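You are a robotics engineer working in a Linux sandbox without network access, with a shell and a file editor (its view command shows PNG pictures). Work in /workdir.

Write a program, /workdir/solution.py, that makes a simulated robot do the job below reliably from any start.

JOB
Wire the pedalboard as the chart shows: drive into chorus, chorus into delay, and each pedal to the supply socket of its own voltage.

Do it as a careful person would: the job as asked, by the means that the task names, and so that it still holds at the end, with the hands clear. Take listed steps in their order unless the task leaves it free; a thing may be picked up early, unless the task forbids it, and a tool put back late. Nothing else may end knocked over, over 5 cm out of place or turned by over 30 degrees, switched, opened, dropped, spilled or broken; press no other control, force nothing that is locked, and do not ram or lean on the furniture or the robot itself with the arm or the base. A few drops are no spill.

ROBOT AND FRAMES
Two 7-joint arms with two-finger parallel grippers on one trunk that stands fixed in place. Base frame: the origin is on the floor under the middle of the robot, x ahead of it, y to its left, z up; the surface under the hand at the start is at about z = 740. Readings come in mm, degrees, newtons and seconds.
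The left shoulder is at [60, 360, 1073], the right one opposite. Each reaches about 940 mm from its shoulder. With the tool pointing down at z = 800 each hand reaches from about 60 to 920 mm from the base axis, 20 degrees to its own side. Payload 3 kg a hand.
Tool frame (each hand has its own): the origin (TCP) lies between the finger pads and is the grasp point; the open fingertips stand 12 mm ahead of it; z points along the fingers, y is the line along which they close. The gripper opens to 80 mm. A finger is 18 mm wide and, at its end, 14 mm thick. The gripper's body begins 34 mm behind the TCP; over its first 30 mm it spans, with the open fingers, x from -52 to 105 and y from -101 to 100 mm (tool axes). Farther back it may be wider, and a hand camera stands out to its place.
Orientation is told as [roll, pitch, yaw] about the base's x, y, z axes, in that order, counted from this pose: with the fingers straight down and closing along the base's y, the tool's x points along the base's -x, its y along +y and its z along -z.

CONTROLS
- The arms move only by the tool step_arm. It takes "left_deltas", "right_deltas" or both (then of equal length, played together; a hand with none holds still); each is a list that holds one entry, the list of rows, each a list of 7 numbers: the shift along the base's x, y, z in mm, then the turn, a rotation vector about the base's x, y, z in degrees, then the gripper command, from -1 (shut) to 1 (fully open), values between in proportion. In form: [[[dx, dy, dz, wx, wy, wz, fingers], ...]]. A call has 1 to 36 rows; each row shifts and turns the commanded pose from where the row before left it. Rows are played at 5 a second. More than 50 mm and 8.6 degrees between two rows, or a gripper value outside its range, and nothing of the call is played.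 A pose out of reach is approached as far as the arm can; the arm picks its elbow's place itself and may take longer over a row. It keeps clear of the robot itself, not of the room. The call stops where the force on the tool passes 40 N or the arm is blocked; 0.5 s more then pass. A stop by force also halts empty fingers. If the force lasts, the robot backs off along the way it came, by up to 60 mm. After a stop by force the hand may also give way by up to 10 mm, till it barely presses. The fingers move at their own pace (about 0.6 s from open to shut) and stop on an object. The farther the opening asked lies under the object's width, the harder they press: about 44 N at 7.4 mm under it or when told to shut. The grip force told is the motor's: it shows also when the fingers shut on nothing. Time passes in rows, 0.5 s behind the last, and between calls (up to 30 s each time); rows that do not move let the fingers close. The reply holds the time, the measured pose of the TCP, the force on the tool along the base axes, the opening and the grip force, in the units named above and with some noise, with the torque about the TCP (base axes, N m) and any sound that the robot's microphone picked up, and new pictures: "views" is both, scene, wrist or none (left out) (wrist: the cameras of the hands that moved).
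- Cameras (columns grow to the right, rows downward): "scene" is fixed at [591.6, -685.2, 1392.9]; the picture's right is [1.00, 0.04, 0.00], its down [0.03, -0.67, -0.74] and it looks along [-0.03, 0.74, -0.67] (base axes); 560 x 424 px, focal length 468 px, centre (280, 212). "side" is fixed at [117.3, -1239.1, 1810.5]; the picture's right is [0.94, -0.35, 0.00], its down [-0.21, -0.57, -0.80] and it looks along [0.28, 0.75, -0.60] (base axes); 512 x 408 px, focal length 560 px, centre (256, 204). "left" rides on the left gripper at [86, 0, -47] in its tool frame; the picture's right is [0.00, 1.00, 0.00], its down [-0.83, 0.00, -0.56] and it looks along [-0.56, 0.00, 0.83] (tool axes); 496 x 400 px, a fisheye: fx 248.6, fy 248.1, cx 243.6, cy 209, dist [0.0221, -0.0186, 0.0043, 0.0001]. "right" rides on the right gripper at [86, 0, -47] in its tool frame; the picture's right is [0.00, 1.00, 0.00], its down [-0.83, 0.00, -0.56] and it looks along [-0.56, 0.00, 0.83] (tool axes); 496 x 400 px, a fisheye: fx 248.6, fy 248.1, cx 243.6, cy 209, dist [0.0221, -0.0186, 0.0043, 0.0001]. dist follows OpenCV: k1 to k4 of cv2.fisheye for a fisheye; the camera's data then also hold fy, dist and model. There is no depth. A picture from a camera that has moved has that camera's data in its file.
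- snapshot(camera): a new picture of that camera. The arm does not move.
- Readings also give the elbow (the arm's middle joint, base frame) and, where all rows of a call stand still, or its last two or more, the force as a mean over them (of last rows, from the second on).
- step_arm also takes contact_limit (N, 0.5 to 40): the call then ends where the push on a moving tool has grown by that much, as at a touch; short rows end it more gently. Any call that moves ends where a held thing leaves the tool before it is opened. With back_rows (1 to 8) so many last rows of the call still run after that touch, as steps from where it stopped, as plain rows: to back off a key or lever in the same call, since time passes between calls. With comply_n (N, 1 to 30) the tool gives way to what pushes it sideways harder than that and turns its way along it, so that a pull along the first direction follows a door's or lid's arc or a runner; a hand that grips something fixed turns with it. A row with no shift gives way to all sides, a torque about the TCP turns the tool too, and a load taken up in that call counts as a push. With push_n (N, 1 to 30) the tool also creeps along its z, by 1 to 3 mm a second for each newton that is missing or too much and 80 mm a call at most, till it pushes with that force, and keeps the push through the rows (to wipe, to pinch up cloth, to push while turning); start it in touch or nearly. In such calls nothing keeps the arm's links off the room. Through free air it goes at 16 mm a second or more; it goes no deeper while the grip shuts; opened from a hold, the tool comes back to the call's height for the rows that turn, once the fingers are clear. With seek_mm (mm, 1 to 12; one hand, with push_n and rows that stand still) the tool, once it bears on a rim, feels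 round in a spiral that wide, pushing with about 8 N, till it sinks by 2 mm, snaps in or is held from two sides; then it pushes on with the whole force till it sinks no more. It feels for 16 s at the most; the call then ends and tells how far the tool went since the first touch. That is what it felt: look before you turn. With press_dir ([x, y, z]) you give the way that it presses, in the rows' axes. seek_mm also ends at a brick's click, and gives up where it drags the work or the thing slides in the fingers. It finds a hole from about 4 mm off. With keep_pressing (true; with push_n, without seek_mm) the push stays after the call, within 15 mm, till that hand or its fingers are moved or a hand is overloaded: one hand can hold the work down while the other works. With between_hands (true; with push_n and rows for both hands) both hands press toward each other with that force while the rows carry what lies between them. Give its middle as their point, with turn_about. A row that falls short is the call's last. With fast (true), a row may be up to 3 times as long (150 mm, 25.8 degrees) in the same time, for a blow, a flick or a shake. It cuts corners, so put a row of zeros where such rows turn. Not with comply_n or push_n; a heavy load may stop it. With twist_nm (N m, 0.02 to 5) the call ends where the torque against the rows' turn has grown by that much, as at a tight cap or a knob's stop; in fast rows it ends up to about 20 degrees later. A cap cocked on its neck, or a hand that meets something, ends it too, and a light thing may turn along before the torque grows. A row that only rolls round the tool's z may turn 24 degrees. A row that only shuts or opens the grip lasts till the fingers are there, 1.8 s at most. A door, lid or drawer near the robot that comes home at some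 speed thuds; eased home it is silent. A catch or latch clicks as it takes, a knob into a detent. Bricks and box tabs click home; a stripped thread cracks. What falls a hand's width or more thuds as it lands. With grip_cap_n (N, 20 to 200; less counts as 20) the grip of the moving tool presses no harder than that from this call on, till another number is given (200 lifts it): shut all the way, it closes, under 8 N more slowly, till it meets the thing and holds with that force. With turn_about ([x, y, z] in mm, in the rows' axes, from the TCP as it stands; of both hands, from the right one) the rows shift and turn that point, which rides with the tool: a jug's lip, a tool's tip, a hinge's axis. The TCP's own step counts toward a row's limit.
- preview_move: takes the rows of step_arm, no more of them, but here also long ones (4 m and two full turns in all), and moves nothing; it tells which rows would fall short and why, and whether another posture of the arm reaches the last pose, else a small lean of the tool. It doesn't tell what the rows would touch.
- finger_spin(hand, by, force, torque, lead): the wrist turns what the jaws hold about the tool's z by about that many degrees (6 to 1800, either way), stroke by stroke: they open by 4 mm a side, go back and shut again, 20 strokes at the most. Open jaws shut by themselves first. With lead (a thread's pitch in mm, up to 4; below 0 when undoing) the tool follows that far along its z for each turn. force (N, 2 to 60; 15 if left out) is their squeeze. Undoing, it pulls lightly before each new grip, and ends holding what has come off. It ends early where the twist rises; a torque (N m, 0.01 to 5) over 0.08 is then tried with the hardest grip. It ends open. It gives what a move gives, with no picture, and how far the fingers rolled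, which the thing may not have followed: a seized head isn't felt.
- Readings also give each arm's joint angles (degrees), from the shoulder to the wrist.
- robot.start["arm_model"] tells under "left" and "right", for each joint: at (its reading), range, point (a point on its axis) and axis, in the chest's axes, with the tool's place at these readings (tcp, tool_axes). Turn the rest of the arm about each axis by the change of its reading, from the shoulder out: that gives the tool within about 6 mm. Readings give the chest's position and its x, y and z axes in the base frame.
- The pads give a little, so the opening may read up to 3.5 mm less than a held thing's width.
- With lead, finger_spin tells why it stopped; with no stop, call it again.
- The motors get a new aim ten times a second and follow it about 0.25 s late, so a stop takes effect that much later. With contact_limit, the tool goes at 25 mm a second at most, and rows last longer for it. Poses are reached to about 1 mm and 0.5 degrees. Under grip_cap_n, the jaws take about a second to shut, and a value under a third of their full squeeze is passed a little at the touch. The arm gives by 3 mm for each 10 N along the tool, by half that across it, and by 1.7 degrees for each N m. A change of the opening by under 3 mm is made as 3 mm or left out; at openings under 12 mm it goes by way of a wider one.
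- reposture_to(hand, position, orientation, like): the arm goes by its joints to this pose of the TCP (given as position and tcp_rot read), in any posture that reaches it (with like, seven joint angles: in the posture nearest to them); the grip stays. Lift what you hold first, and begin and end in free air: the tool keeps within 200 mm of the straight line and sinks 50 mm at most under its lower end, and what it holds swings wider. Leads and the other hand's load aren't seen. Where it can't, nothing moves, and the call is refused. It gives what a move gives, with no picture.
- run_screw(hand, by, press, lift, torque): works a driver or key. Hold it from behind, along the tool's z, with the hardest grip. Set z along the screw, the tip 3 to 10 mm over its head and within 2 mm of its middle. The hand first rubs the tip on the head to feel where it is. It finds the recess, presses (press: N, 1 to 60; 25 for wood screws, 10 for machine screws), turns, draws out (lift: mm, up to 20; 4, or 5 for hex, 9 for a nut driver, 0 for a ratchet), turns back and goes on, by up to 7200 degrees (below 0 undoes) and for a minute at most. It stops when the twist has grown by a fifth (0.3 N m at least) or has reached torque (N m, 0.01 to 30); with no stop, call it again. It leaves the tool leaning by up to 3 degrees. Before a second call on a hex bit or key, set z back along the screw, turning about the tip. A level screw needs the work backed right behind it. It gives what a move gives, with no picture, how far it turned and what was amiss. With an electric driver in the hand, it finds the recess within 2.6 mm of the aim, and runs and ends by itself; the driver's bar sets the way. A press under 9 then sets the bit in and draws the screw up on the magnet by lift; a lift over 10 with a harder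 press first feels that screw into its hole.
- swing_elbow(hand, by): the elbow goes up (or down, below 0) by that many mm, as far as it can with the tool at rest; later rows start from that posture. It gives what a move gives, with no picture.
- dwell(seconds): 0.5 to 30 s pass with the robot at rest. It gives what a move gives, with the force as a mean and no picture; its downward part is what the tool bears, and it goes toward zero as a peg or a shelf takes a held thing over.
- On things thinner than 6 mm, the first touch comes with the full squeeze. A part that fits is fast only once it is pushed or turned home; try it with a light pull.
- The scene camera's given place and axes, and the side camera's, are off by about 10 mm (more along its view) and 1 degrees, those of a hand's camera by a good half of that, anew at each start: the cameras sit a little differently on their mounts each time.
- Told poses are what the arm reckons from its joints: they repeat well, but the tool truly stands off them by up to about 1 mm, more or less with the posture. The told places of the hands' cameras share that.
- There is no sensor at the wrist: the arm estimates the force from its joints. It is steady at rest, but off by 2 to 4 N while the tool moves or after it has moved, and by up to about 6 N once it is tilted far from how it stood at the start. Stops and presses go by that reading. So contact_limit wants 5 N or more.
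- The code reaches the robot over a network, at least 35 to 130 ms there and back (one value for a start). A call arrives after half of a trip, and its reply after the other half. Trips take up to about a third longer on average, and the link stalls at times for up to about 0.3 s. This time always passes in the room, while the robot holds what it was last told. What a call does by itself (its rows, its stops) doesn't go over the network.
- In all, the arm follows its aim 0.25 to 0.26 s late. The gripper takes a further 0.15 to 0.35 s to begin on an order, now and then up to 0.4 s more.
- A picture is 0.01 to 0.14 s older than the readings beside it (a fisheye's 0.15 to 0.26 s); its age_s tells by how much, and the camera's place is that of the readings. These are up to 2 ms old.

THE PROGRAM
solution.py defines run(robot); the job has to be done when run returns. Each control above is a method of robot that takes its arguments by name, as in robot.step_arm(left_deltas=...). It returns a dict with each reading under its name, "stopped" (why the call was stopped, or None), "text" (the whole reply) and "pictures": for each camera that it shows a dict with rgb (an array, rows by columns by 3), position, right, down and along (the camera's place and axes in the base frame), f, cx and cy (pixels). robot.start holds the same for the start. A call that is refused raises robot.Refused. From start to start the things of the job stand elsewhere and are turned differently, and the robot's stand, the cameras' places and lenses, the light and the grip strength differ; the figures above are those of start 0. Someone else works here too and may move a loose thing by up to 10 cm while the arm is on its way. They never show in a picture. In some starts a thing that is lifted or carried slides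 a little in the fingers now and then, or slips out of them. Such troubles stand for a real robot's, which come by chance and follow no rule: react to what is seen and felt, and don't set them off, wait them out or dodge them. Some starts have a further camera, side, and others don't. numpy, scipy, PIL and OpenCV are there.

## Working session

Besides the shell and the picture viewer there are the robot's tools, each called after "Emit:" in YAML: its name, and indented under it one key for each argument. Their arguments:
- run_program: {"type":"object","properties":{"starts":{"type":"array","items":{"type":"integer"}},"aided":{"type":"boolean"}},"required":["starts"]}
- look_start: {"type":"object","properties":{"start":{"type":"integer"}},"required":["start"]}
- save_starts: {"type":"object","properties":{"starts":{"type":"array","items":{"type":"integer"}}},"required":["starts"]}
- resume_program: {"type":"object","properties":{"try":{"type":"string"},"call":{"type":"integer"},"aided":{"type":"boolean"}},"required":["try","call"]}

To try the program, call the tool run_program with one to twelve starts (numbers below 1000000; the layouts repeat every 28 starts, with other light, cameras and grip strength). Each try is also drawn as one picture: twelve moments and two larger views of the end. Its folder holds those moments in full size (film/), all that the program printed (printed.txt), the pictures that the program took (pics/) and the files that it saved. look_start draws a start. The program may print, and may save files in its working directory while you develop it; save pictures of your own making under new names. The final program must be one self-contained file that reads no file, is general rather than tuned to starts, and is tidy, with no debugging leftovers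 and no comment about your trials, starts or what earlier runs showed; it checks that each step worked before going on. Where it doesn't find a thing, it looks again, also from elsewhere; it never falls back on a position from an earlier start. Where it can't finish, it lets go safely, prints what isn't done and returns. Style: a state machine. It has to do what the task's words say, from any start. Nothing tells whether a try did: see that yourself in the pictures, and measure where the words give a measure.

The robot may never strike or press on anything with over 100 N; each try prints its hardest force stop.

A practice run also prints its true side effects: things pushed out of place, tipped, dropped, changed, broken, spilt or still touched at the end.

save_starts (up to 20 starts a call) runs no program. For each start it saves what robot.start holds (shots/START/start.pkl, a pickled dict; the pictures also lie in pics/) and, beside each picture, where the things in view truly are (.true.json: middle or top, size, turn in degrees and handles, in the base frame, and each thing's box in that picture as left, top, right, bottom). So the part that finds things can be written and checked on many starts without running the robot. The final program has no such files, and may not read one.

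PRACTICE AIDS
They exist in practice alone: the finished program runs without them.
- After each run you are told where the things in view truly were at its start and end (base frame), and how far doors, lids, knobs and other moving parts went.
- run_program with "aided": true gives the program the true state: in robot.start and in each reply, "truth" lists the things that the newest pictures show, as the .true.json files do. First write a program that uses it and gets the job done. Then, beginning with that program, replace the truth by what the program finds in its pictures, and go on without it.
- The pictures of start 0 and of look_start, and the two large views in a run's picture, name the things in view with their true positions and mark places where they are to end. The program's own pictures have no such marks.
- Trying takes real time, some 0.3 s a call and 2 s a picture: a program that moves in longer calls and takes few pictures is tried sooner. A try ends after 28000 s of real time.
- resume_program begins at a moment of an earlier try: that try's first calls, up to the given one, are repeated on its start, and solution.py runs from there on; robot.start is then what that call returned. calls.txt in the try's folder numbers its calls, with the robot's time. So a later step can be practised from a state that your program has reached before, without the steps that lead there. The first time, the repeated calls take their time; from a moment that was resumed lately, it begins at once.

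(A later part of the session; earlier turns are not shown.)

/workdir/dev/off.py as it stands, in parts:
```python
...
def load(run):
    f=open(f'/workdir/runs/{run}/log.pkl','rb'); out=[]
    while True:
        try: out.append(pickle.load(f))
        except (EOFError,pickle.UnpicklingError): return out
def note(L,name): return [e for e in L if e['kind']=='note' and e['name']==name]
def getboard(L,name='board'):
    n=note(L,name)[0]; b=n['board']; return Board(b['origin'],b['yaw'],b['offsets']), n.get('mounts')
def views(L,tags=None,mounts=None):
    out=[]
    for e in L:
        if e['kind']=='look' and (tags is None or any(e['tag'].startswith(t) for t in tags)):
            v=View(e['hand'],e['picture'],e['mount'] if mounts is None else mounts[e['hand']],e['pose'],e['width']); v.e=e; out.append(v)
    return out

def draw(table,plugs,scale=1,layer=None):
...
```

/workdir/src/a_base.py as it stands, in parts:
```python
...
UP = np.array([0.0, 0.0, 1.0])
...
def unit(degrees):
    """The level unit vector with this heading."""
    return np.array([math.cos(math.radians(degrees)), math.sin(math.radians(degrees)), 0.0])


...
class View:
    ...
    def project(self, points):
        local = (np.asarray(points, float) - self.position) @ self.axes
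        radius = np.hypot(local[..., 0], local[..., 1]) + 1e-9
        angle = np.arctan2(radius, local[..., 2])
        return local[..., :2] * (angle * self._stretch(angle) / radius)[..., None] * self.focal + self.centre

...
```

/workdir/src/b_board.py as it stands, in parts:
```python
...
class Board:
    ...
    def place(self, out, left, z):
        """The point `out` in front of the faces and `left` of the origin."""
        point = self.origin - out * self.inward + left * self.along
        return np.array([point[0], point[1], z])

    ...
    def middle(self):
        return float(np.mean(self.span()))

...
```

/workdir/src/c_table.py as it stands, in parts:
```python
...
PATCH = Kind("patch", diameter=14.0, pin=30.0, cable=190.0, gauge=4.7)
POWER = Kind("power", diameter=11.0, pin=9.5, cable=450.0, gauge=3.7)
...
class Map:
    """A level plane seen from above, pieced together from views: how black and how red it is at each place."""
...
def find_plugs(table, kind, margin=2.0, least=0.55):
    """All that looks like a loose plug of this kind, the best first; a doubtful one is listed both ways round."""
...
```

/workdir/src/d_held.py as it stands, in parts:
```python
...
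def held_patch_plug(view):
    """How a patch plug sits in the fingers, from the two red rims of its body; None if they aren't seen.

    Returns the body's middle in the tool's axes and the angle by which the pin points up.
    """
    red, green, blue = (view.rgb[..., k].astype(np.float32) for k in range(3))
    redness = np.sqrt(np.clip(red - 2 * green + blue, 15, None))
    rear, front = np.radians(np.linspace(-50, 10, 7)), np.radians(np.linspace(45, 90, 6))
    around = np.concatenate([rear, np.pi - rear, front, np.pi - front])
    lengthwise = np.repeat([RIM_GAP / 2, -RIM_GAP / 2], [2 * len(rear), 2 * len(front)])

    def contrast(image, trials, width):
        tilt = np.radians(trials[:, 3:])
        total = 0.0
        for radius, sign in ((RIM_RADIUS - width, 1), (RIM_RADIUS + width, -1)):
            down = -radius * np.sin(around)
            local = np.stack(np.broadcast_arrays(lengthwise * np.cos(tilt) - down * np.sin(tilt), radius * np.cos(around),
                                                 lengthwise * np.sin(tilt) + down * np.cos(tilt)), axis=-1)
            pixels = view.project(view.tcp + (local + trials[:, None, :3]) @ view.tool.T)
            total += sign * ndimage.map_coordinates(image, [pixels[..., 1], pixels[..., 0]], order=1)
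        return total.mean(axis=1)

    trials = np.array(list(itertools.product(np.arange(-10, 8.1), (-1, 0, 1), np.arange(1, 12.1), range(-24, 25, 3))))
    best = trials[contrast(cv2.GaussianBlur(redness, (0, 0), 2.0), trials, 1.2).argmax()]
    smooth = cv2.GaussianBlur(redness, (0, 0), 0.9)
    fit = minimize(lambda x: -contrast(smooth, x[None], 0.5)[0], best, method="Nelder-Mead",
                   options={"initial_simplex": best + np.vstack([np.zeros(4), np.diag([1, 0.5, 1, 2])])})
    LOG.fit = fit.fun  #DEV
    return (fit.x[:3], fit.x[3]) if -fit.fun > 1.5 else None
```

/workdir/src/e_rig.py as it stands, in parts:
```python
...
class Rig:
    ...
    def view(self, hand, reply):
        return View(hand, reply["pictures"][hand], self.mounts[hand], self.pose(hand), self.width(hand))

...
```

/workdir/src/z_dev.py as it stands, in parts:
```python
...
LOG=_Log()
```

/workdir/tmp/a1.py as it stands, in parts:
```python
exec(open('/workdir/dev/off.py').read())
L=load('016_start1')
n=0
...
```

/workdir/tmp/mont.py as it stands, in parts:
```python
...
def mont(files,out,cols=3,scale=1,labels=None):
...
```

```bash
cd /workdir && cat tmp/mont.py; cat > tmp/a2.py <<'E'
exec(open('/workdir/dev/off.py').read())
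ims=[]
for run in ('016_start1','016_start2'):
    L=load(run)
    for v in views(L,['insert']):
        r=held_patch_plug(v)
        tr=[t for t in v.e['truth'] if t['name']=='patch plug']
        tr=min(tr,key=lambda t:np.linalg.norm(np.array(t['centre'])-v.tcp)) if tr else None
        print(run,v.e['call'],v.hand,v.e['pose'],r,round(LOG.fit,2))
        if tr: print('   ',tr, (np.array(tr['centre'])-v.tcp)@v.tool)
        im=cv2.resize(v.rgb[130:330,144:344,::-1],None,fx=2,fy=2,interpolation=cv2.INTER_CUBIC)
        if r:
            t=np.radians(r[1]); a=np.linspace(0,2*np.pi,40)
            for l in (13.2,-13.2):
                down=-7*np.sin(a)
                loc=np.stack([l*np.cos(t)-down*np.sin(t),7*np.cos(a),l*np.sin(t)+down*np.cos(t)],-1)+r[0]
                p=(v.project(v.tcp+loc@v.tool.T)-[144,130]+0.5)*2-0.5
                for q in p: cv2.circle(im,tuple(np.round(q).astype(int)),1,(0,255,0),-1)
        cv2.putText(im,str(v.e['call']),(5,20),0,0.6,(255,255,255),2)
        ims.append(im)
while len(ims)%4: ims.append(ims[0]*0)
cv2.imwrite('tmp/o.png',np.vstack([np.hstack(ims[i:i+4]) for i in range(0,12,4)]))
E
python3 tmp/a2.py 2>&1 | cut -c1-330 | head -40
```

```text
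import sys,cv2,numpy as np
def mont(files,out,cols=3,scale=1,labels=None):
    ims=[cv2.imread(f) if isinstance(f,str) else f for f in files]
    ims=[cv2.resize(i,None,fx=scale,fy=scale,interpolation=cv2.INTER_CUBIC) if scale!=1 else i.copy() for i in ims]
    h=max(i.shape[0] for i in ims);w=max(i.shape[1] for i in ims)
    rows=(len(ims)+cols-1)//cols
    M=np.zeros((rows*h,cols*w,3),np.uint8)
    for k,i in enumerate(ims):
        if labels: cv2.putText(i,str(labels[k]),(5,18),0,0.55,(0,255,255),2)
        M[k//cols*h:k//cols*h+i.shape[0],k%cols*w:k%cols*w+i.shape[1]]=i
    cv2.imwrite(out,M)
if __name__=='__main__':
    mont(sys.argv[4:],sys.argv[1],int(sys.argv[2]),float(sys.argv[3]),[f.split('/')[-1][:-4] for f in sys.argv[4:]])
016_start1 48 left [671.5 218.6 821.7  -0.1  -0.1   0. ] (array([-1. , -0.7,  6.6]), np.float64(-5.196443670170902)) -2.19
    {'name': 'patch plug', 'centre': [682.0, 219.0, 814.0], 'size': [14.0, 14.0, 66.0], 'yaw': 98.0, 'tilt': 88, 'foot_top_z': [805.0, 823.0]} [-10.5   0.4   7.7]
016_start1 70 left [671.5 162.6 822.    0.1  -0.3  -0.4] (array([-1.1, -0.8,  5. ]), np.float64(-7.339974348343137)) -2.4
    {'name': 'patch plug', 'centre': [682.0, 163.0, 816.0], 'size': [14.0, 14.0, 66.0], 'yaw': 77.0, 'tilt': 87, 'foot_top_z': [806.0, 826.0]} [-10.5   0.5   6.1]
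016_start1 93 right [673.  100.9 821.6  -0.2 -10.1   0. ] (array([ 1.4, -1. ,  6.9]), np.float64(-13.147398814663088)) -2.33
    {'name': 'patch plug', 'centre': [682.0, 101.0, 814.0], 'size': [14.0, 14.0, 66.0], 'yaw': 90.0, 'tilt': 90, 'foot_top_z': [806.0, 823.0]} [-7.5  0.1  9.1]
016_start1 115 left [670.9  45.6 821.4   0.3   0.4  -0.1] (array([ 0.1, -0.9,  8.9]), np.float64(-5.168753081234053)) -2.44
    {'name': 'patch plug', 'centre': [680.0, 45.0, 812.0], 'size': [14.0, 14.0, 66.0], 'yaw': 91.0, 'tilt': 89, 'foot_top_z': [803.0, 821.0]} [-9.2 -0.6  9.3]
016_start2 48 right [671.   69.4 821.5   0.2 -10.3  -0. ] (array([ 3.1, -0.8,  6.3]), np.float64(-12.362973544324355)) -2.07
    {'name': 'patch plug', 'centre': [679.0, 70.0, 814.0], 'size': [14.0, 14.0, 66.0], 'yaw': 93.0, 'tilt': 91, 'foot_top_z': [806.0, 823.0]} [-6.5  0.6  8.8]
016_start2 71 left [671.3  68.6 822.   -0.1  -0.1   0.5] (array([-0. , -0.7,  5.1]), np.float64(-4.988520697268912)) -2.18
    {'name': 'patch plug', 'centre': [682.0, 68.0, 816.0], 'size': [14.0, 14.0, 66.0], 'yaw': 90.0, 'tilt': 90, 'foot_top_z': [807.0, 824.0]} [-10.7  -0.7   6. ]
016_start2 94 right [671.3  11.6 821.8   0.  -10.1   0.2] (array([ 2.9, -0.3,  6.4]), np.float64(-11.993867635109382)) -2.14
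    {'name': 'patch plug', 'centre': [678.0, 12.0, 815.0], 'size': [14.0, 14.0, 66.0], 'yaw': 90.0, 'tilt': 90, 'foot_top_z': [805.0, 824.0]} [-5.4  0.4  7.9]
016_start2 116 left [671.3  12.3 822.2   0.1  -0.3  -0.5] (array([ 1.4, -0.2,  5.2]), np.float64(-5.5147753077225445)) -2.29
    {'name': 'patch plug', 'centre': [680.0, 12.0, 816.0], 'size': [14.0, 14.0, 66.0], 'yaw': 90.0, 'tilt': 90, 'foot_top_z': [806.0, 826.0]} [-8.7 -0.2  6.2]
016_start2 196 left [671.7 -48.8 822.1   0.2  -9.9  -0.1] (array([ 2.7, -0.7,  7.1]), np.float64(-14.375799746709378)) -2.1
    {'name': 'patch plug', 'centre': [680.0, -49.0, 814.0], 'size': [14.0, 14.0, 66.0], 'yaw': 90.0, 'tilt': 89, 'foot_top_z': [804.0, 824.0]} [-6.8 -0.2  9.4]
016_start2 219 right [671.5 -49.8 822.3   0.2   0.2  -0.2] (array([ 1.2, -1.1,  7.8]), np.float64(-27.70284962410188)) -2.3
    {'name': 'patch plug', 'centre': [680.0, -50.0, 816.0], 'size': [14.0, 14.0, 66.0], 'yaw': 100.0, 'tilt': 82, 'foot_top_z': [802.0, 831.0]} [-8.5 -0.2  6.3]
016_start2 248 left [670.7 -49.4 822.   -0.2 -10.2   0.2] (array([ 1.6, -0.5,  4.2]), np.float64(-22.264044488614974)) -2.09
    {'name': 'patch plug', 'centre': [680.0, -50.0, 815.0], 'size': [14.0, 14.0, 66.0], 'yaw': -138.0, 'tilt': 81, 'foot_top_z': [802.0, 828.0]} [-7.9 -0.6  8.5]
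016_start2 477 right [671.8 -49.1 822.3  -0.1  -0.1   0.1] (array([ 0.4, -0.7,  8.2]), np.float64(-28.161343949105987)) -2.33
    {'name': 'patch plug', 'centre': [682.0, -49.0, 816.0], 'size': [14.0, 14.0, 66.0], 'yaw': -94.0, 'tilt': 83, 'foot_top_z': [803.0, 830.0]} [-10.2   0.1   6.3]
016_start2 504 left [671.7 -48.9 821.9   0.1 -10.1   0.4] (array([-14.3,  -1.3,  17.8]), np.float64(-5.246622578358378)) -1.75
    {'name': 'patch plug', 'centre': [688.0, -49.0, 812.0], 'size': [14.0, 14.0, 66.0], 'yaw': -90.0, 'tilt': 90, 'foot_top_z': [802.0, 821.0]} [-14.3  -0.2  12.6]
016_start2 510 left [657.5 -52.  822.8   1.5  -3.3   3.9] (array([-6.8, -0.6, 12.7]), np.float64(-7.258606375536539)) -2.25
    {'name': 'patch plug', 'centre': [671.0, -51.0, 812.0], 'size': [14.0, 14.0, 66.0], 'yaw': -88.0, 'tilt': 86, 'foot_top_z': [800.0, 823.0]} [-12.9  -0.2  11.6]
```

View /workdir/tmp/o.png

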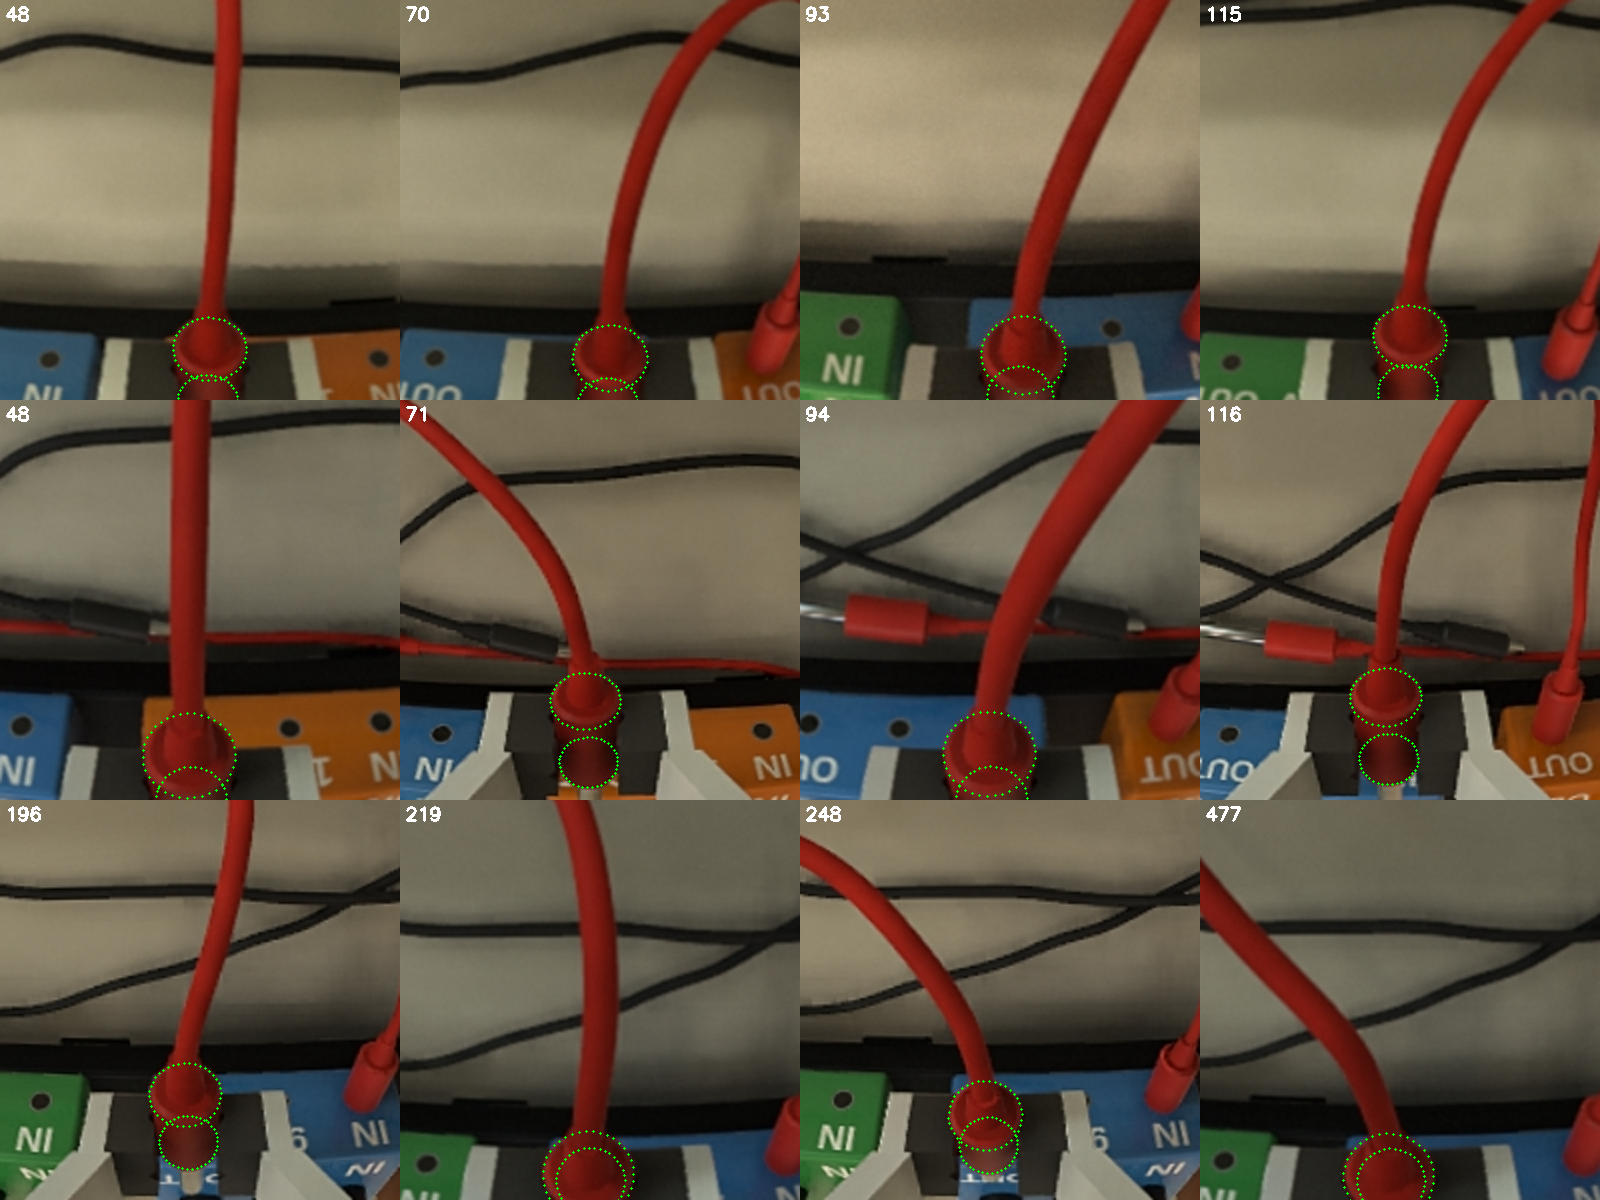

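```bash
cd /workdir && cat > tmp/a2.py <<'E'
exec(open('/workdir/dev/off.py').read())
ims=[]
for run in ('016_start2','016_start1'):
    L=load(run)
    b,m=getboard(L); print(m, b.origin, b.yaw, b.offsets, np.percentile(note(L,'board')[0]['err'],[50,90]))
    for v in views(L,['insert']):
        if v.e['call'] not in (71,94,219,248,477,70,93,116): continue
        tr=[t for t in v.e['truth'] if t['name']=='patch plug']
        tr=min(tr,key=lambda t:np.linalg.norm(np.array(t['centre'])-v.tcp))
        print(v.e['call'],v.hand,(v.position-v.tcp)@v.tool, v.focal)
        c=np.round(v.project(v.tcp+v.tool@[0,0,6])).astype(int); o=c-[45,55]
        im=cv2.resize(v.rgb[o[1]:o[1]+110,o[0]:o[0]+90,::-1],None,fx=4,fy=4,interpolation=cv2.INTER_CUBIC)
        ax=unit(0)*math.cos(math.radians(90-tr['tilt']))-UP*math.sin(math.radians(90-tr['tilt']))
        a=np.linspace(0,2*np.pi,30); up=np.cross(ax,[0,1,0])
        for l,r in ((-23,7),(3.5,7),(33,3)):
            p=(v.project(np.array(tr['centre'])+l*ax+r*np.cos(a)[:,None]*[0,1,0]+r*np.sin(a)[:,None]*up)-o+0.5)*4-0.5
            for q in p: cv2.circle(im,tuple(np.round(q).astype(int)),1,(0,255,0),-1)
        cv2.putText(im,str(v.e['call'])+' '+str(tr['tilt']),(5,20),0,0.6,(255,255,255),2)
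        ims.append(im)
mont(ims,'tmp/o.png',4)
E
python3 tmp/a2.py 2>&1 | cut -c1-330 | head -40
```

```text
{'left': array([  3. ,   4. , -12.5,   0.5,   0.3,   0.7]), 'right': array([ 1.5, -1.3, 10.7, -0.5,  0.4,  0.3])} [729.1 -84.4 776.7] 0.07503695170461477 {'drive': np.float64(184.47733811808988), 'chorus': np.float64(66.18238222709626), 'delay': np.float64(-52.03281622957452), 'supply': np.float64(-186.16523388777105)} [0.2 0.4]
71 left [ 90.1   2.2 -60.8] [248.6 248.1]
94 right [ 80.8   1.2 -38.7] [248.6 248.1]
116 left [ 89.9   2.5 -60.5] [248.6 248.1]
219 right [ 81.2   0.5 -38.5] [248.6 248.1]
248 left [ 89.5   2.3 -60.8] [248.6 248.1]
477 right [ 81.1   0.9 -38.3] [248.6 248.1]
{'left': array([-1.9, -5.3, -4.8,  0.2,  0. , -0.2]), 'right': array([-2.7, -1.7,  4.3,  0.6, -0.7,  0.4])} [729.6  72.  776.4] -0.03036717115599943 {'drive': np.float64(177.47765275888207), 'chorus': np.float64(59.35705773102175), 'delay': np.float64(-58.556146135668044), 'supply': np.float64(-192.44141630465492)} [0.2 0.4]
70 left [ 92.5  -2.7 -49.2] [248.6 248.1]
93 right [ 84.4  -3.6 -43.2] [248.6 248.1]
```

View /workdir/tmp/o.png

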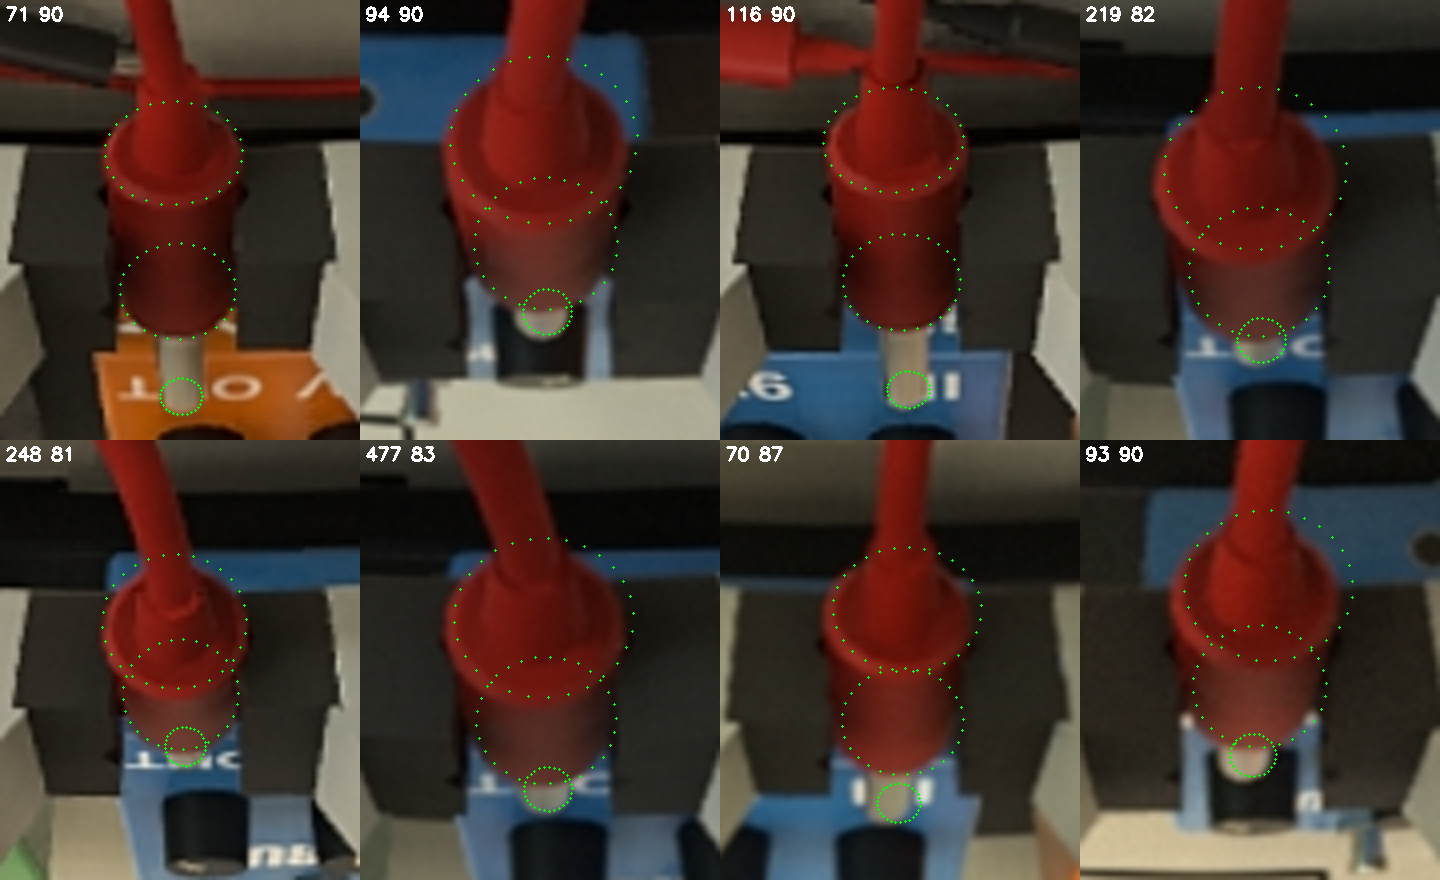

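```bash
cd /workdir && cat > tmp/a3.py <<'E'
exec(open('/workdir/dev/off.py').read())
S=[]
for run in ('016_start1','016_start2'):
    L=load(run)
    for v in views(L,['insert']):
        tr=[t for t in v.e['truth'] if t['name']=='patch plug']
        tr=min(tr,key=lambda t:np.linalg.norm(np.array(t['centre'])-v.tcp))
        t=math.radians(tr['tilt']-90); ax=np.array([math.cos(t),0,math.sin(t)])
        mid=(np.array(tr['centre'])-9.75*ax-v.tcp)@v.tool
        S.append((v,mid,tr['tilt']-90+v.e['pose'][4]))
pickle.dump([(v.e,m,t) for v,m,t in S],open('tmp/held.pkl','wb'))
def fit(view,rear_l=13.2,rear_r=7,front_l=-13.2,front_r=7,ra=(-50,10),fa=(30,80),sat=25):
    red, green, blue = (view.rgb[..., k].astype(np.float32) for k in range(3))
    m=np.clip(np.minimum(red-green,red-2*green+blue),4,None); redness=m/(m+sat)
    rear, front = np.radians(np.linspace(*ra, 7)), np.radians(np.linspace(*fa, 7))
    around = np.concatenate([rear, np.pi - rear, front, np.pi - front])
    lengthwise = np.repeat([rear_l,front_l], 14); R=np.repeat([rear_r,front_r],14)
    def contrast(image, trials, width):
        tilt = np.radians(trials[:, 3:]); total = 0.0
        for radius, sign in ((R - width, 1), (R + width, -1)):
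            down = -radius * np.sin(around)
            local = np.stack(np.broadcast_arrays(lengthwise * np.cos(tilt) - down * np.sin(tilt), radius * np.cos(around),
                                                 lengthwise * np.sin(tilt) + down * np.cos(tilt)), axis=-1)
            pixels = view.project(view.tcp + (local + trials[:, None, :3]) @ view.tool.T)
            total += sign * ndimage.map_coordinates(image, [pixels[..., 1], pixels[..., 0]], order=1)
        return total.mean(axis=1)
    trials = np.array(list(itertools.product(np.arange(-10, 8.1), (-1, 0, 1), np.arange(1, 13.1), range(-27, 19, 3))))
    best = trials[contrast(cv2.GaussianBlur(redness, (0, 0), 2.0), trials, 1.2).argmax()]
    smooth = cv2.GaussianBlur(redness, (0, 0), 0.9)
    f = minimize(lambda x: -contrast(smooth, x[None], 0.5)[0], best, method="Nelder-Mead",
                   options={"initial_simplex": best + np.vstack([np.zeros(4), np.diag([1, 0.5, 1, 2])])})
    return f.x,-f.fun
for kw in (dict(),dict(sat=12),dict(rear_l=12.4,sat=12),dict(rear_l=12.4,ra=(-35,15),fa=(20,70),sat=12)):
    print(kw)
    E=[]
    for v,mid,t in S:
        x,s=fit(v,**kw); E.append([*(x[:3]-mid),x[3]-t,t,10*s])
    print(np.array(E).T)
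E
python3 tmp/a3.py
```

```text
{}
[[  3.5   2.4   1.2   3.4   2.6   4.   -0.1   3.3   2.4   1.6   2.6   1.9  -4.6   0.4]
 [ -1.2  -1.2  -1.3  -0.4  -1.3   0.1  -0.6   0.2  -0.4  -0.8   0.1  -0.7  -1.   -0.9]
 [ -2.9  -2.1  -1.8  -2.7  -2.6  -3.3  -0.8  -3.3  -2.4  -2.   -2.9  -1.7   2.9  -0.8]
 [ -4.2  -4.   -3.5  -6.2  -3.7  -5.9  -2.7  -6.7  -4.1  -4.   -3.7  -3.7   1.   -1.9]
 [ -2.1  -3.3 -10.1  -0.6  -9.3  -0.1 -10.1  -0.3 -10.9  -7.8 -19.2  -7.1 -10.1  -7.3]
 [  2.7   3.6   3.6   3.4   2.6   3.    3.5   3.4   3.3   3.4   3.4   3.4   3.    3.3]]
{'sat': 12}
[[  3.8   2.6   1.8   4.    3.    5.    0.6   4.3   3.1   2.1   3.6   2.5  -3.9   0.9]
 [ -1.2  -1.2  -1.3  -0.4  -1.3   0.1  -0.7   0.3  -0.4  -0.8   0.1  -0.7  -0.9  -0.9]
 [ -3.1  -2.1  -2.2  -3.1  -2.8  -4.1  -1.2  -4.   -3.   -2.3  -3.7  -2.1   2.4  -1.1]
 [ -4.2  -3.4  -3.7  -6.1  -3.7  -6.4  -3.   -7.2  -4.4  -4.2  -4.2  -4.1   0.6  -1.7]
 [ -2.1  -3.3 -10.1  -0.6  -9.3  -0.1 -10.1  -0.3 -10.9  -7.8 -19.2  -7.1 -10.1  -7.3]
 [  2.8   3.8   3.9   3.6   2.7   3.2   3.8   3.6   3.6   3.7   3.7   3.8   3.3   3.5]]
{'rear_l': 12.4, 'sat': 12}
[[  4.8   3.5   2.6   4.8   3.7   5.9   1.2   5.2   4.    2.9   4.4   2.8  -3.1   2. ]
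 [ -1.2  -1.2  -1.3  -0.4  -1.3   0.   -0.6   0.3  -0.4  -0.8   0.2  -0.7  -0.9  -0.9]
 [ -3.5  -2.4  -2.4  -3.3  -3.   -4.4  -1.3  -4.3  -3.4  -2.5  -4.2  -2.    2.1  -1.7]
 [ -3.7  -2.8  -3.3  -5.7  -3.3  -5.6  -2.6  -6.3  -3.9  -3.8  -4.   -3.1   1.5  -1.1]
 [ -2.1  -3.3 -10.1  -0.6  -9.3  -0.1 -10.1  -0.3 -10.9  -7.8 -19.2  -7.1 -10.1  -7.3]
 [  2.8   3.8   3.9   3.6   2.7   3.2   3.8   3.6   3.5   3.7   3.6   3.7   3.3   3.5]]
{'rear_l': 12.4, 'ra': (-35, 15), 'fa': (20, 70), 'sat': 12}
[[  4.3   4.    2.3   4.3   3.5   5.5   1.1   5.    3.    2.6   3.8   3.   -3.7   1.4]
 [ -1.2  -1.2  -1.3  -0.4  -1.3   0.   -0.7   0.3  -0.5  -0.8   0.2  -0.7  -0.9  -0.9]
 [ -3.   -2.9  -2.3  -2.8  -2.9  -4.   -1.4  -4.1  -2.8  -2.2  -3.6  -1.9   2.5  -1.1]
 [ -3.2  -4.   -3.3  -5.2  -2.9  -4.4  -2.6  -5.7  -3.7  -3.8  -3.3  -2.8   2.   -0.3]
 [ -2.1  -3.3 -10.1  -0.6  -9.3  -0.1 -10.1  -0.3 -10.9  -7.8 -19.2  -7.1 -10.1  -7.3]
 [  2.8   3.8   3.9   3.5   2.7   3.1   3.6   3.5   3.6   3.6   3.6   3.6   3.3   3.5]]
```

```bash
cd /workdir && python3 - <<'E'
s=open('tmp/a3.py').read()
s=s.replace("sat=25):","sat=25,sat2=200,blur=0.9):").replace("smooth = cv2.GaussianBlur(redness, (0, 0), 0.9)","smooth = cv2.GaussianBlur(m/(m+sat2)*(sat2+60)/100, (0, 0), blur)")
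s=s[:s.index("for kw in")]+'''
for kw in (dict(),dict(sat2=60),dict(sat2=1000,rear_l=13.0),dict(sat2=60,rear_r=7.15,front_r=7.1),dict(sat2=25,rear_r=7.25,front_r=7.2),dict(sat2=60,rear_r=7.15,front_r=7.1,rear_l=12.6)):
    print(kw)
    E=[]
    for v,mid,t in S:
        x,s=fit(v,**kw); E.append([*(x[:3]-mid),x[3]-t,10*s])
    print(np.array(E).T[[0,2,3,4]])
'''
open('tmp/a3.py','w').write(s)
E
python3 tmp/a3.py
```

```text
{}
[[ 1.3  1.  -0.3  1.   1.2  2.3 -1.1  1.9  0.2  0.1  1.1  0.7 -7.1 -1. ]
 [-1.6 -1.2 -0.8 -1.2 -1.8 -1.9 -0.1 -2.3 -0.7 -1.3 -1.9 -1.1  4.9  0.4]
 [-3.8 -4.1 -3.  -5.3 -3.2 -5.2 -2.5 -6.1 -3.1 -3.2 -3.2 -3.2  2.6 -1.4]
 [ 2.7  3.2  3.2  3.1  2.4  2.7  3.   3.   2.9  2.9  2.9  2.9  2.6  3. ]]
{'sat2': 60}
[[ 2.9  2.   0.6  2.6  1.6  3.6 -0.5  2.3  1.4  1.   2.   1.5 -6.3 -0.1]
 [-2.6 -1.9 -1.4 -2.2 -2.  -3.  -0.5 -2.5 -1.6 -1.8 -2.5 -1.5  4.3 -0.3]
 [-4.2 -4.2 -3.4 -6.3 -3.3 -5.8 -2.7 -6.1 -3.8 -3.8 -3.6 -3.7  2.2 -1.9]
 [ 2.5  3.2  3.2  3.   2.4  2.7  3.   3.   2.9  2.9  2.9  3.   2.6  2.9]]
{'sat2': 1000, 'rear_l': 13.0}
[[ 0.8  0.3 -0.3  0.8  0.9  1.9 -1.3  1.2  0.2  0.   0.8  0.3 -7.2 -1.7]
 [-1.3 -0.8 -0.7 -1.1 -1.5 -1.6  0.1 -1.6 -0.6 -1.2 -1.6 -0.8  5.1  1. ]
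 [-3.6 -3.5 -3.  -5.3 -2.8 -4.8 -2.2 -5.1 -3.1 -3.  -2.9 -2.8  2.9 -0.6]
 [ 2.7  3.3  3.1  3.1  2.5  2.8  3.   3.   2.8  2.9  2.9  2.9  2.5  3.1]]
{'sat2': 60, 'rear_r': 7.15, 'front_r': 7.1}
[[ 1.1  0.2 -0.9  1.2  0.3  2.1 -1.8  0.9 -0.2 -0.5  0.4 -0.1 -8.1 -1.7]
 [-1.6 -0.8 -0.5 -1.4 -1.3 -1.9  0.3 -1.4 -0.4 -0.9 -1.4 -0.7  5.6  0.9]
 [-3.5 -3.6 -3.  -5.8 -3.  -5.  -2.4 -5.4 -3.2 -3.3 -3.2 -3.1  2.9 -1.3]
 [ 2.5  3.1  3.1  3.   2.3  2.6  3.   2.9  2.8  2.9  2.9  2.9  2.6  2.9]]
{'sat2': 25, 'rear_r': 7.25, 'front_r': 7.2}
[[ 0.7 -0.3 -1.1  0.7  0.4  1.6 -2.2  0.9 -0.3 -0.7  0.  -0.4 -7.5 -2.2]
 [-1.3 -0.4 -0.4 -0.9 -1.3 -1.5  0.4 -1.5 -0.2 -0.8 -1.1 -0.5  5.2  1.3]
 [-3.3 -3.2 -3.1 -5.2 -3.1 -4.7 -2.4 -5.7 -3.2 -3.6 -3.3 -3.2  2.  -1. ]
 [ 2.3  3.   3.   2.8  2.1  2.5  2.9  2.8  2.7  2.8  2.8  2.9  2.5  2.7]]
{'sat2': 60, 'rear_r': 7.15, 'front_r': 7.1, 'rear_l': 12.6}
[[ 1.8  1.  -0.3  1.3  0.9  2.7 -1.2  1.5  0.4  0.2  1.1  0.4 -7.8 -1. ]
 [-1.8 -1.  -0.7 -1.1 -1.5 -2.1  0.1 -1.6 -0.6 -1.2 -1.7 -0.8  5.7  0.6]
 [-3.  -3.4 -2.7 -4.6 -2.7 -4.2 -2.1 -4.6 -2.6 -3.1 -3.1 -2.8  3.9 -0.7]
 [ 2.5  3.1  3.1  2.9  2.3  2.6  3.   2.9  2.8  2.9  2.9  2.9  2.6  2.9]]
```

```bash
cd /workdir && python3 - <<'E'
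s=open('tmp/a3.py').read()
s=s[:s.index("for kw in")]+'''
for kw in (dict(sat2=1000,rear_l=12,front_l=-12),dict(sat2=1000,rear_l=11.8,front_l=-11.8,fa=(20,65)),dict(sat2=1000,rear_l=11.8,front_l=-11.8,fa=(40,90),ra=(-40,10)),dict(sat2=1000,rear_l=11.8,front_l=-11.8,fa=(40,90),ra=(-60,0))):
    print(kw)
    E=[]
    for v,mid,t in S:
        x,s=fit(v,**kw); E.append([*(x[:3]-mid),x[3]-t,10*s])
    print(np.array(E).T[[0,2,3,4]])
'''
open('tmp/a3.py','w').write(s)
E
python3 tmp/a3.py
```

```text
{'sat2': 1000, 'rear_l': 12, 'front_l': -12}
[[ 2.1  1.3  0.5  1.8  1.8  3.2 -0.3  2.9  1.4  1.   1.7  1.3 -6.1 -0.6]
 [-2.  -1.2 -1.1 -1.6 -1.9 -2.5 -0.4 -2.8 -1.5 -1.5 -2.1 -1.2  4.3  0.2]
 [-1.5 -1.5 -1.6 -2.9 -1.8 -1.9 -1.  -3.4 -1.4 -2.1 -2.  -1.5  5.8  2. ]
 [ 2.7  3.2  3.1  3.1  2.5  2.8  3.   3.   2.8  2.8  2.9  2.9  2.5  3.1]]
{'sat2': 1000, 'rear_l': 11.8, 'front_l': -11.8, 'fa': (20, 65)}
[[ 1.9  0.7  0.6  1.1  2.   3.2 -0.2  2.4  1.4  1.3  1.9  1.4 -6.  -0.2]
 [-1.7 -0.9 -1.1 -1.  -1.9 -2.4 -0.4 -2.3 -1.4 -1.6 -2.2 -1.2  4.4  0.1]
 [-1.1 -0.4 -1.3 -2.1 -2.1 -1.1 -0.9 -1.6 -1.  -2.3 -2.  -1.4  6.4  2.3]
 [ 2.6  3.1  3.   2.8  2.3  2.6  2.8  2.9  2.7  2.7  2.8  2.7  2.5  3. ]]
{'sat2': 1000, 'rear_l': 11.8, 'front_l': -11.8, 'fa': (40, 90), 'ra': (-40, 10)}
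[[ 2.2  1.8  1.5  2.3  1.8  3.7  0.2  2.9  1.5  1.   2.1  1.5 -5.3 -0. ]
 [-2.1 -1.6 -1.8 -1.9 -1.9 -2.8 -0.7 -2.8 -1.7 -1.5 -2.5 -1.3  3.7 -0.2]
 [-1.2 -2.  -2.4 -2.7 -1.6 -1.8 -0.8 -2.2 -1.5 -1.6 -1.9 -1.2  5.7  2.1]
 [ 2.9  3.4  3.3  3.3  2.7  2.9  3.1  3.1  2.9  3.   3.   3.   2.5  3.1]]
{'sat2': 1000, 'rear_l': 11.8, 'front_l': -11.8, 'fa': (40, 90), 'ra': (-60, 0)}
[[ 4.5  3.8  2.1  4.6  3.1  5.4  1.1  5.   3.2  1.9  3.6  2.9 -2.7  2.2]
 [-3.5 -2.9 -2.1 -3.5 -2.7 -4.1 -1.3 -4.5 -3.  -2.  -3.7 -2.2  1.6 -2. ]
 [-3.4 -3.9 -2.5 -5.1 -2.8 -4.3 -2.  -5.2 -2.9 -2.3 -3.5 -2.7  2.6 -1. ]
 [ 2.8  3.3  3.2  3.2  2.5  2.8  3.   3.   2.8  2.9  2.9  3.   2.5  3.2]]
```

```bash
cd /workdir && cut -c1-200 runs/016_start2/log.txt | sed -n '71,400p' | grep -v "survey link" | head -60; cat tmp/t8.py | head -30
```

```text
394  546 PLAN hand=left plug=715,18@-162:0.60 g=(13 -12 42) yaw=-173.9 to=[ 566.    29.7  754.9    0.    42.  -173.9] cost=88.2
396  556 close found=()
409  577 STOP tag=survey why=the arm fell short
446  620 PLAN hand=left plug=712,17@-161:0.59 g=(13 -12 30) yaw=-173.1 to=[ 566.    29.5  754.9    0.    30.  -173.1] cost=98.8
448  630 close found=()
467  654 PLAN hand=right plug=579,-27@21:1.00 g=(-2.5 0 0) yaw=20.9 to=(chorus 2) cost=3.2
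469  659 close found=(583,-27@21:0.95)
474  668 grip touch=0.2 crowded=False w=12.8
477  674 held guess=([-2.5 -0.   6.2] 0) measured=([ 0.4 -0.7  8.2] -28.2) fit=-2.3
494  690 PLAN hand=left plug=531,-188@25:1.00 g=(-2.5 0 -10) yaw=25.5 to=(chorus 2) cost=7.9
496  695 close found=(536,-185@27:0.95)
501  703 grip touch=3.9 crowded=False w=12.4
504  709 held guess=([-1.2 -0.   9. ] -10) measured=([-14.3  -1.3  17.8] -5.2) fit=-1.8
506  732 seek off=[-8.  -3.8 -3.4  1.7  1.7  3.8] snap=False w=12.4
508  734 push off=[-7.3 -3.5 -5.   1.6  2.2  3.6] snap=False w=12.4
510  737 held guess=([-14.3  -1.3  17.8] -5.2) measured=([-6.8 -0.6 12.7] -7.3) fit=-2.3
512  748 seek off=[ 5.7  0.  -1.5  0.3  1.9  0. ] snap=True w=12.4
532  758 PLAN hand=left plug=536,-78@-120:0.96 g=(-2.5 0 -10) yaw=-120.4 to=[ 560.4 -146.8  753.4    0.   -10.  -120.4] cost=25.4
534  766 close found=(534,-81@-118:0.95)
539  774 grip touch=0.1 crowded=False w=12.8
596  809 PLAN hand=left plug=562,-140@-115:1.00 g=(-2.5 0 0) yaw=-114.8 to=[ 579.2 -186.4  752.     0.     0.   -89.8] cost=23.7
598  816 close found=(562,-143@-116:0.97)
603  825 grip touch=0.2 crowded=False w=12.8
660  859 PLAN hand=left plug=583,-168@-100:1.00 g=(-2.5 0 0) yaw=-99.8 to=[ 541.3 -107.7  752.     0.     0.  -149.8] cost=23.5
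662  866 close found=(582,-171@-100:0.96)
667  875 grip touch=0.3 crowded=False w=12.4
724  912 PLAN hand=left plug=532,-110@-138:0.98 g=(-2.5 0 0) yaw=-138.1 to=[ 560.2 -166.7  752.     0.     0.  -113.1] cost=25.1
726  919 close found=(528,-112@-141:0.98)
731  928 grip touch=4.0 crowded=True w=12.6
788  961 PLAN hand=left plug=564,-164@-119:1.00 g=(-2.5 0 0) yaw=-119.0 to=[ 541.1 -107.5  752.     0.     0.  -144. ] cost=23.7
790  969 close found=(562,-167@-120:0.97)
795  978 grip touch=0.4 crowded=False w=12.8
852 1014 PLAN hand=left plug=533,-109@-138:0.96 g=(26 0 0) yaw=-137.8 to=[ 549.1 -192.9  752.     0.     0.  -112.8] cost=34.0
854 1022 close found=(530,-110@-141:1.00)
859 1029 grip touch=4.0 crowded=True w=4.8
915 1063 PLAN hand=left plug=563,-162@-118:1.00 g=(26 0 0) yaw=-117.8 to=[ 518.4 -124.7  752.     0.     0.  -142.8] cost=29.4
917 1071 close found=(562,-164@-119:0.99)
922 1079 grip touch=0.2 crowded=False w=4.8
933 1098 STOP tag=survey why=the arm fell short
983 1120 PLAN hand=left plug=536,-108@-135:0.99 g=(-2.5 0 0) yaw=-134.8 to=[ 560.9 -147.2  752.     0.     0.  -134.8] cost=36.7
985 1128 close found=(531,-111@-138:0.99)
990 1136 grip touch=3.9 crowded=True w=12.6
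1013 1154 PLAN hand=left plug=556,-143@-117:1.00 g=(13 0 -10) yaw=-117.0 to=[ 526.4  -71.9  753.4    0.   -10.  -167. ] cost=28.3
1015 1161 close found=(555,-146@-119:0.97)
1020 1169 grip touch=0.3 crowded=False w=12.8
1041 1189 PLAN hand=left plug=519,-76@-162:0.99 g=(-2.5 0 0) yaw=-161.9 to=[ 541.5 -128.2  752.     0.     0.  -161.9] cost=29.8
1043 1197 close found=(518,-75@-158:0.98)
1048 1205 grip touch=4.0 crowded=True w=12.6
1073 1224 PLAN hand=left plug=536,-122@-139:1.00 g=(6 0 -10) yaw=-138.8 to=[ 556.8 -174.5  753.4    0.   -10.  -113.8] cost=31.3
1075 1231 close found=(533,-125@-141:0.99)
1080 1240 grip touch=2.7 crowded=True w=12.6
1137 1274 PLAN hand=left plug=564,-157@-119:1.00 g=(-2.5 0 0) yaw=-119.1 to=[ 541.1 -107.5  752.     0.     0.  -144.1] cost=35.7
1139 1282 close found=(563,-160@-121:0.97)
1144 1290 grip touch=0.2 crowded=False w=12.6
1201 1325 PLAN hand=left plug=537,-108@-137:0.95 g=(36 0 0) yaw=-137.3 to=[ 545.5 -202.3  752.     0.     0.  -112.3] cost=47.8
1203 1333 close found=(536,-109@-139:0.99)
1208 1342 grip touch=4.1 crowded=True w=4.8
1265 1376 PLAN hand=left plug=567,-156@-116:1.00 g=(26 0 0) yaw=-116.0 to=[ 518.9 -125.4  752.     0.     0.  -141. ] cost=41.3
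1267 1383 close found=(566,-158@-117:0.99)
1272 1391 grip touch=0.3 crowded=False w=4.8
exec(open('dev/off.py').read())
ims=[];lab=[]
for run in ('008_start21','008_start4'):
    L=load(run); b,m=getboard(L); V=views(L,['table'],m);t=time.time()
    T=Map(V,b,b.origin[:2]+[-400,-560],b.origin[:2]+[120,560],1.0,5); print(time.time()-t)
    allp=[]
    for kind,n in ((POWER,3),(PATCH,2)):
        F,_,_=sort_out(T,kind,n); P,leads,ch,tr=LOG.sorted
        print(time.time()-t,[(np.round(p.centre).tolist(),round(p.heading),round(p.score,2),p in F) for p in P]); print([(round(c,1),[P.index(p) for p in e]) for c,e in leads][:8])
        allp+=F
    ims+=[draw(T,allp),draw(T,[],layer=T.black+.5*T.red+.25*(1-T.seen))]
    print([(k.name,a,c) for k,a,c in read_wiring(views(L,['calib'],m),b)]); print(LOG.labels[1]*100,LOG.labels[2])
    lab.append(np.hstack(list(LOG.labels[0].values())))
ims.append(cv2.cvtColor((np.vstack(lab)*255).astype(np.uint8),cv2.COLOR_GRAY2BGR))
mont(ims,'tmp/a.png',2,0.85)
```

```bash
cd /workdir && cat >> dev/off.py <<'E'

def survey_at(L,call):
    """views of the survey that ended at this call, note, table"""
    board,mounts=getboard(L)
    i=[k for k,e in enumerate(L) if e['kind']=='note' and e['name']=='survey' and e['call']==call][0]
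    n=L[i]; j=i
    while L[j-1]['tag']=='survey' and not (L[j-1]['kind']=='note' and L[j-1]['name']=='survey'): j-=1
    V=views(L[j:i])
    return board,V,n
E
cat > tmp/m.py <<'E'
exec(open('/workdir/dev/off.py').read())
L=load(sys.argv[1]); ims=[]
for call in map(int,sys.argv[2:]):
    board,V,n=survey_at(L,call)
    kind=PATCH if n['link'][0]=='patch' else POWER
    corners = np.array([board.place(out, board.middle() + left, 0)[:2] for out in (-125, 430) for left in (-450, 450)])
    T=Map(V,board,corners.min(0),corners.max(0),1.0,5.0)
    P=find_plugs(T,kind); print(call,[LOG.P(p) for p in P])
    ims.append(draw(T,P))
mont(ims,'tmp/o.png',2 if len(ims)>1 else 1,labels=sys.argv[2:])
E
python3 tmp/m.py 016_start2 149 208 231 260
```

```text
149 ['577,249@82:1.00', '673,70@-30:0.90', '715,72@4:0.65', '716,10@-0:0.61']
208 ['575,-48@-2:1.00', '366,-127@-138:0.88', '368,-124@39:0.79', '716,10@0:0.63', '720,73@2:0.61']
231 ['538,-224@-30:0.99', '573,-88@-2:0.86', '717,10@0:0.64', '716,72@2:0.64']
260 ['580,-28@24:1.00', '519,-126@119:0.70', '525,-154@-95:0.68', '715,72@1:0.61', '720,11@-0:0.59']
```

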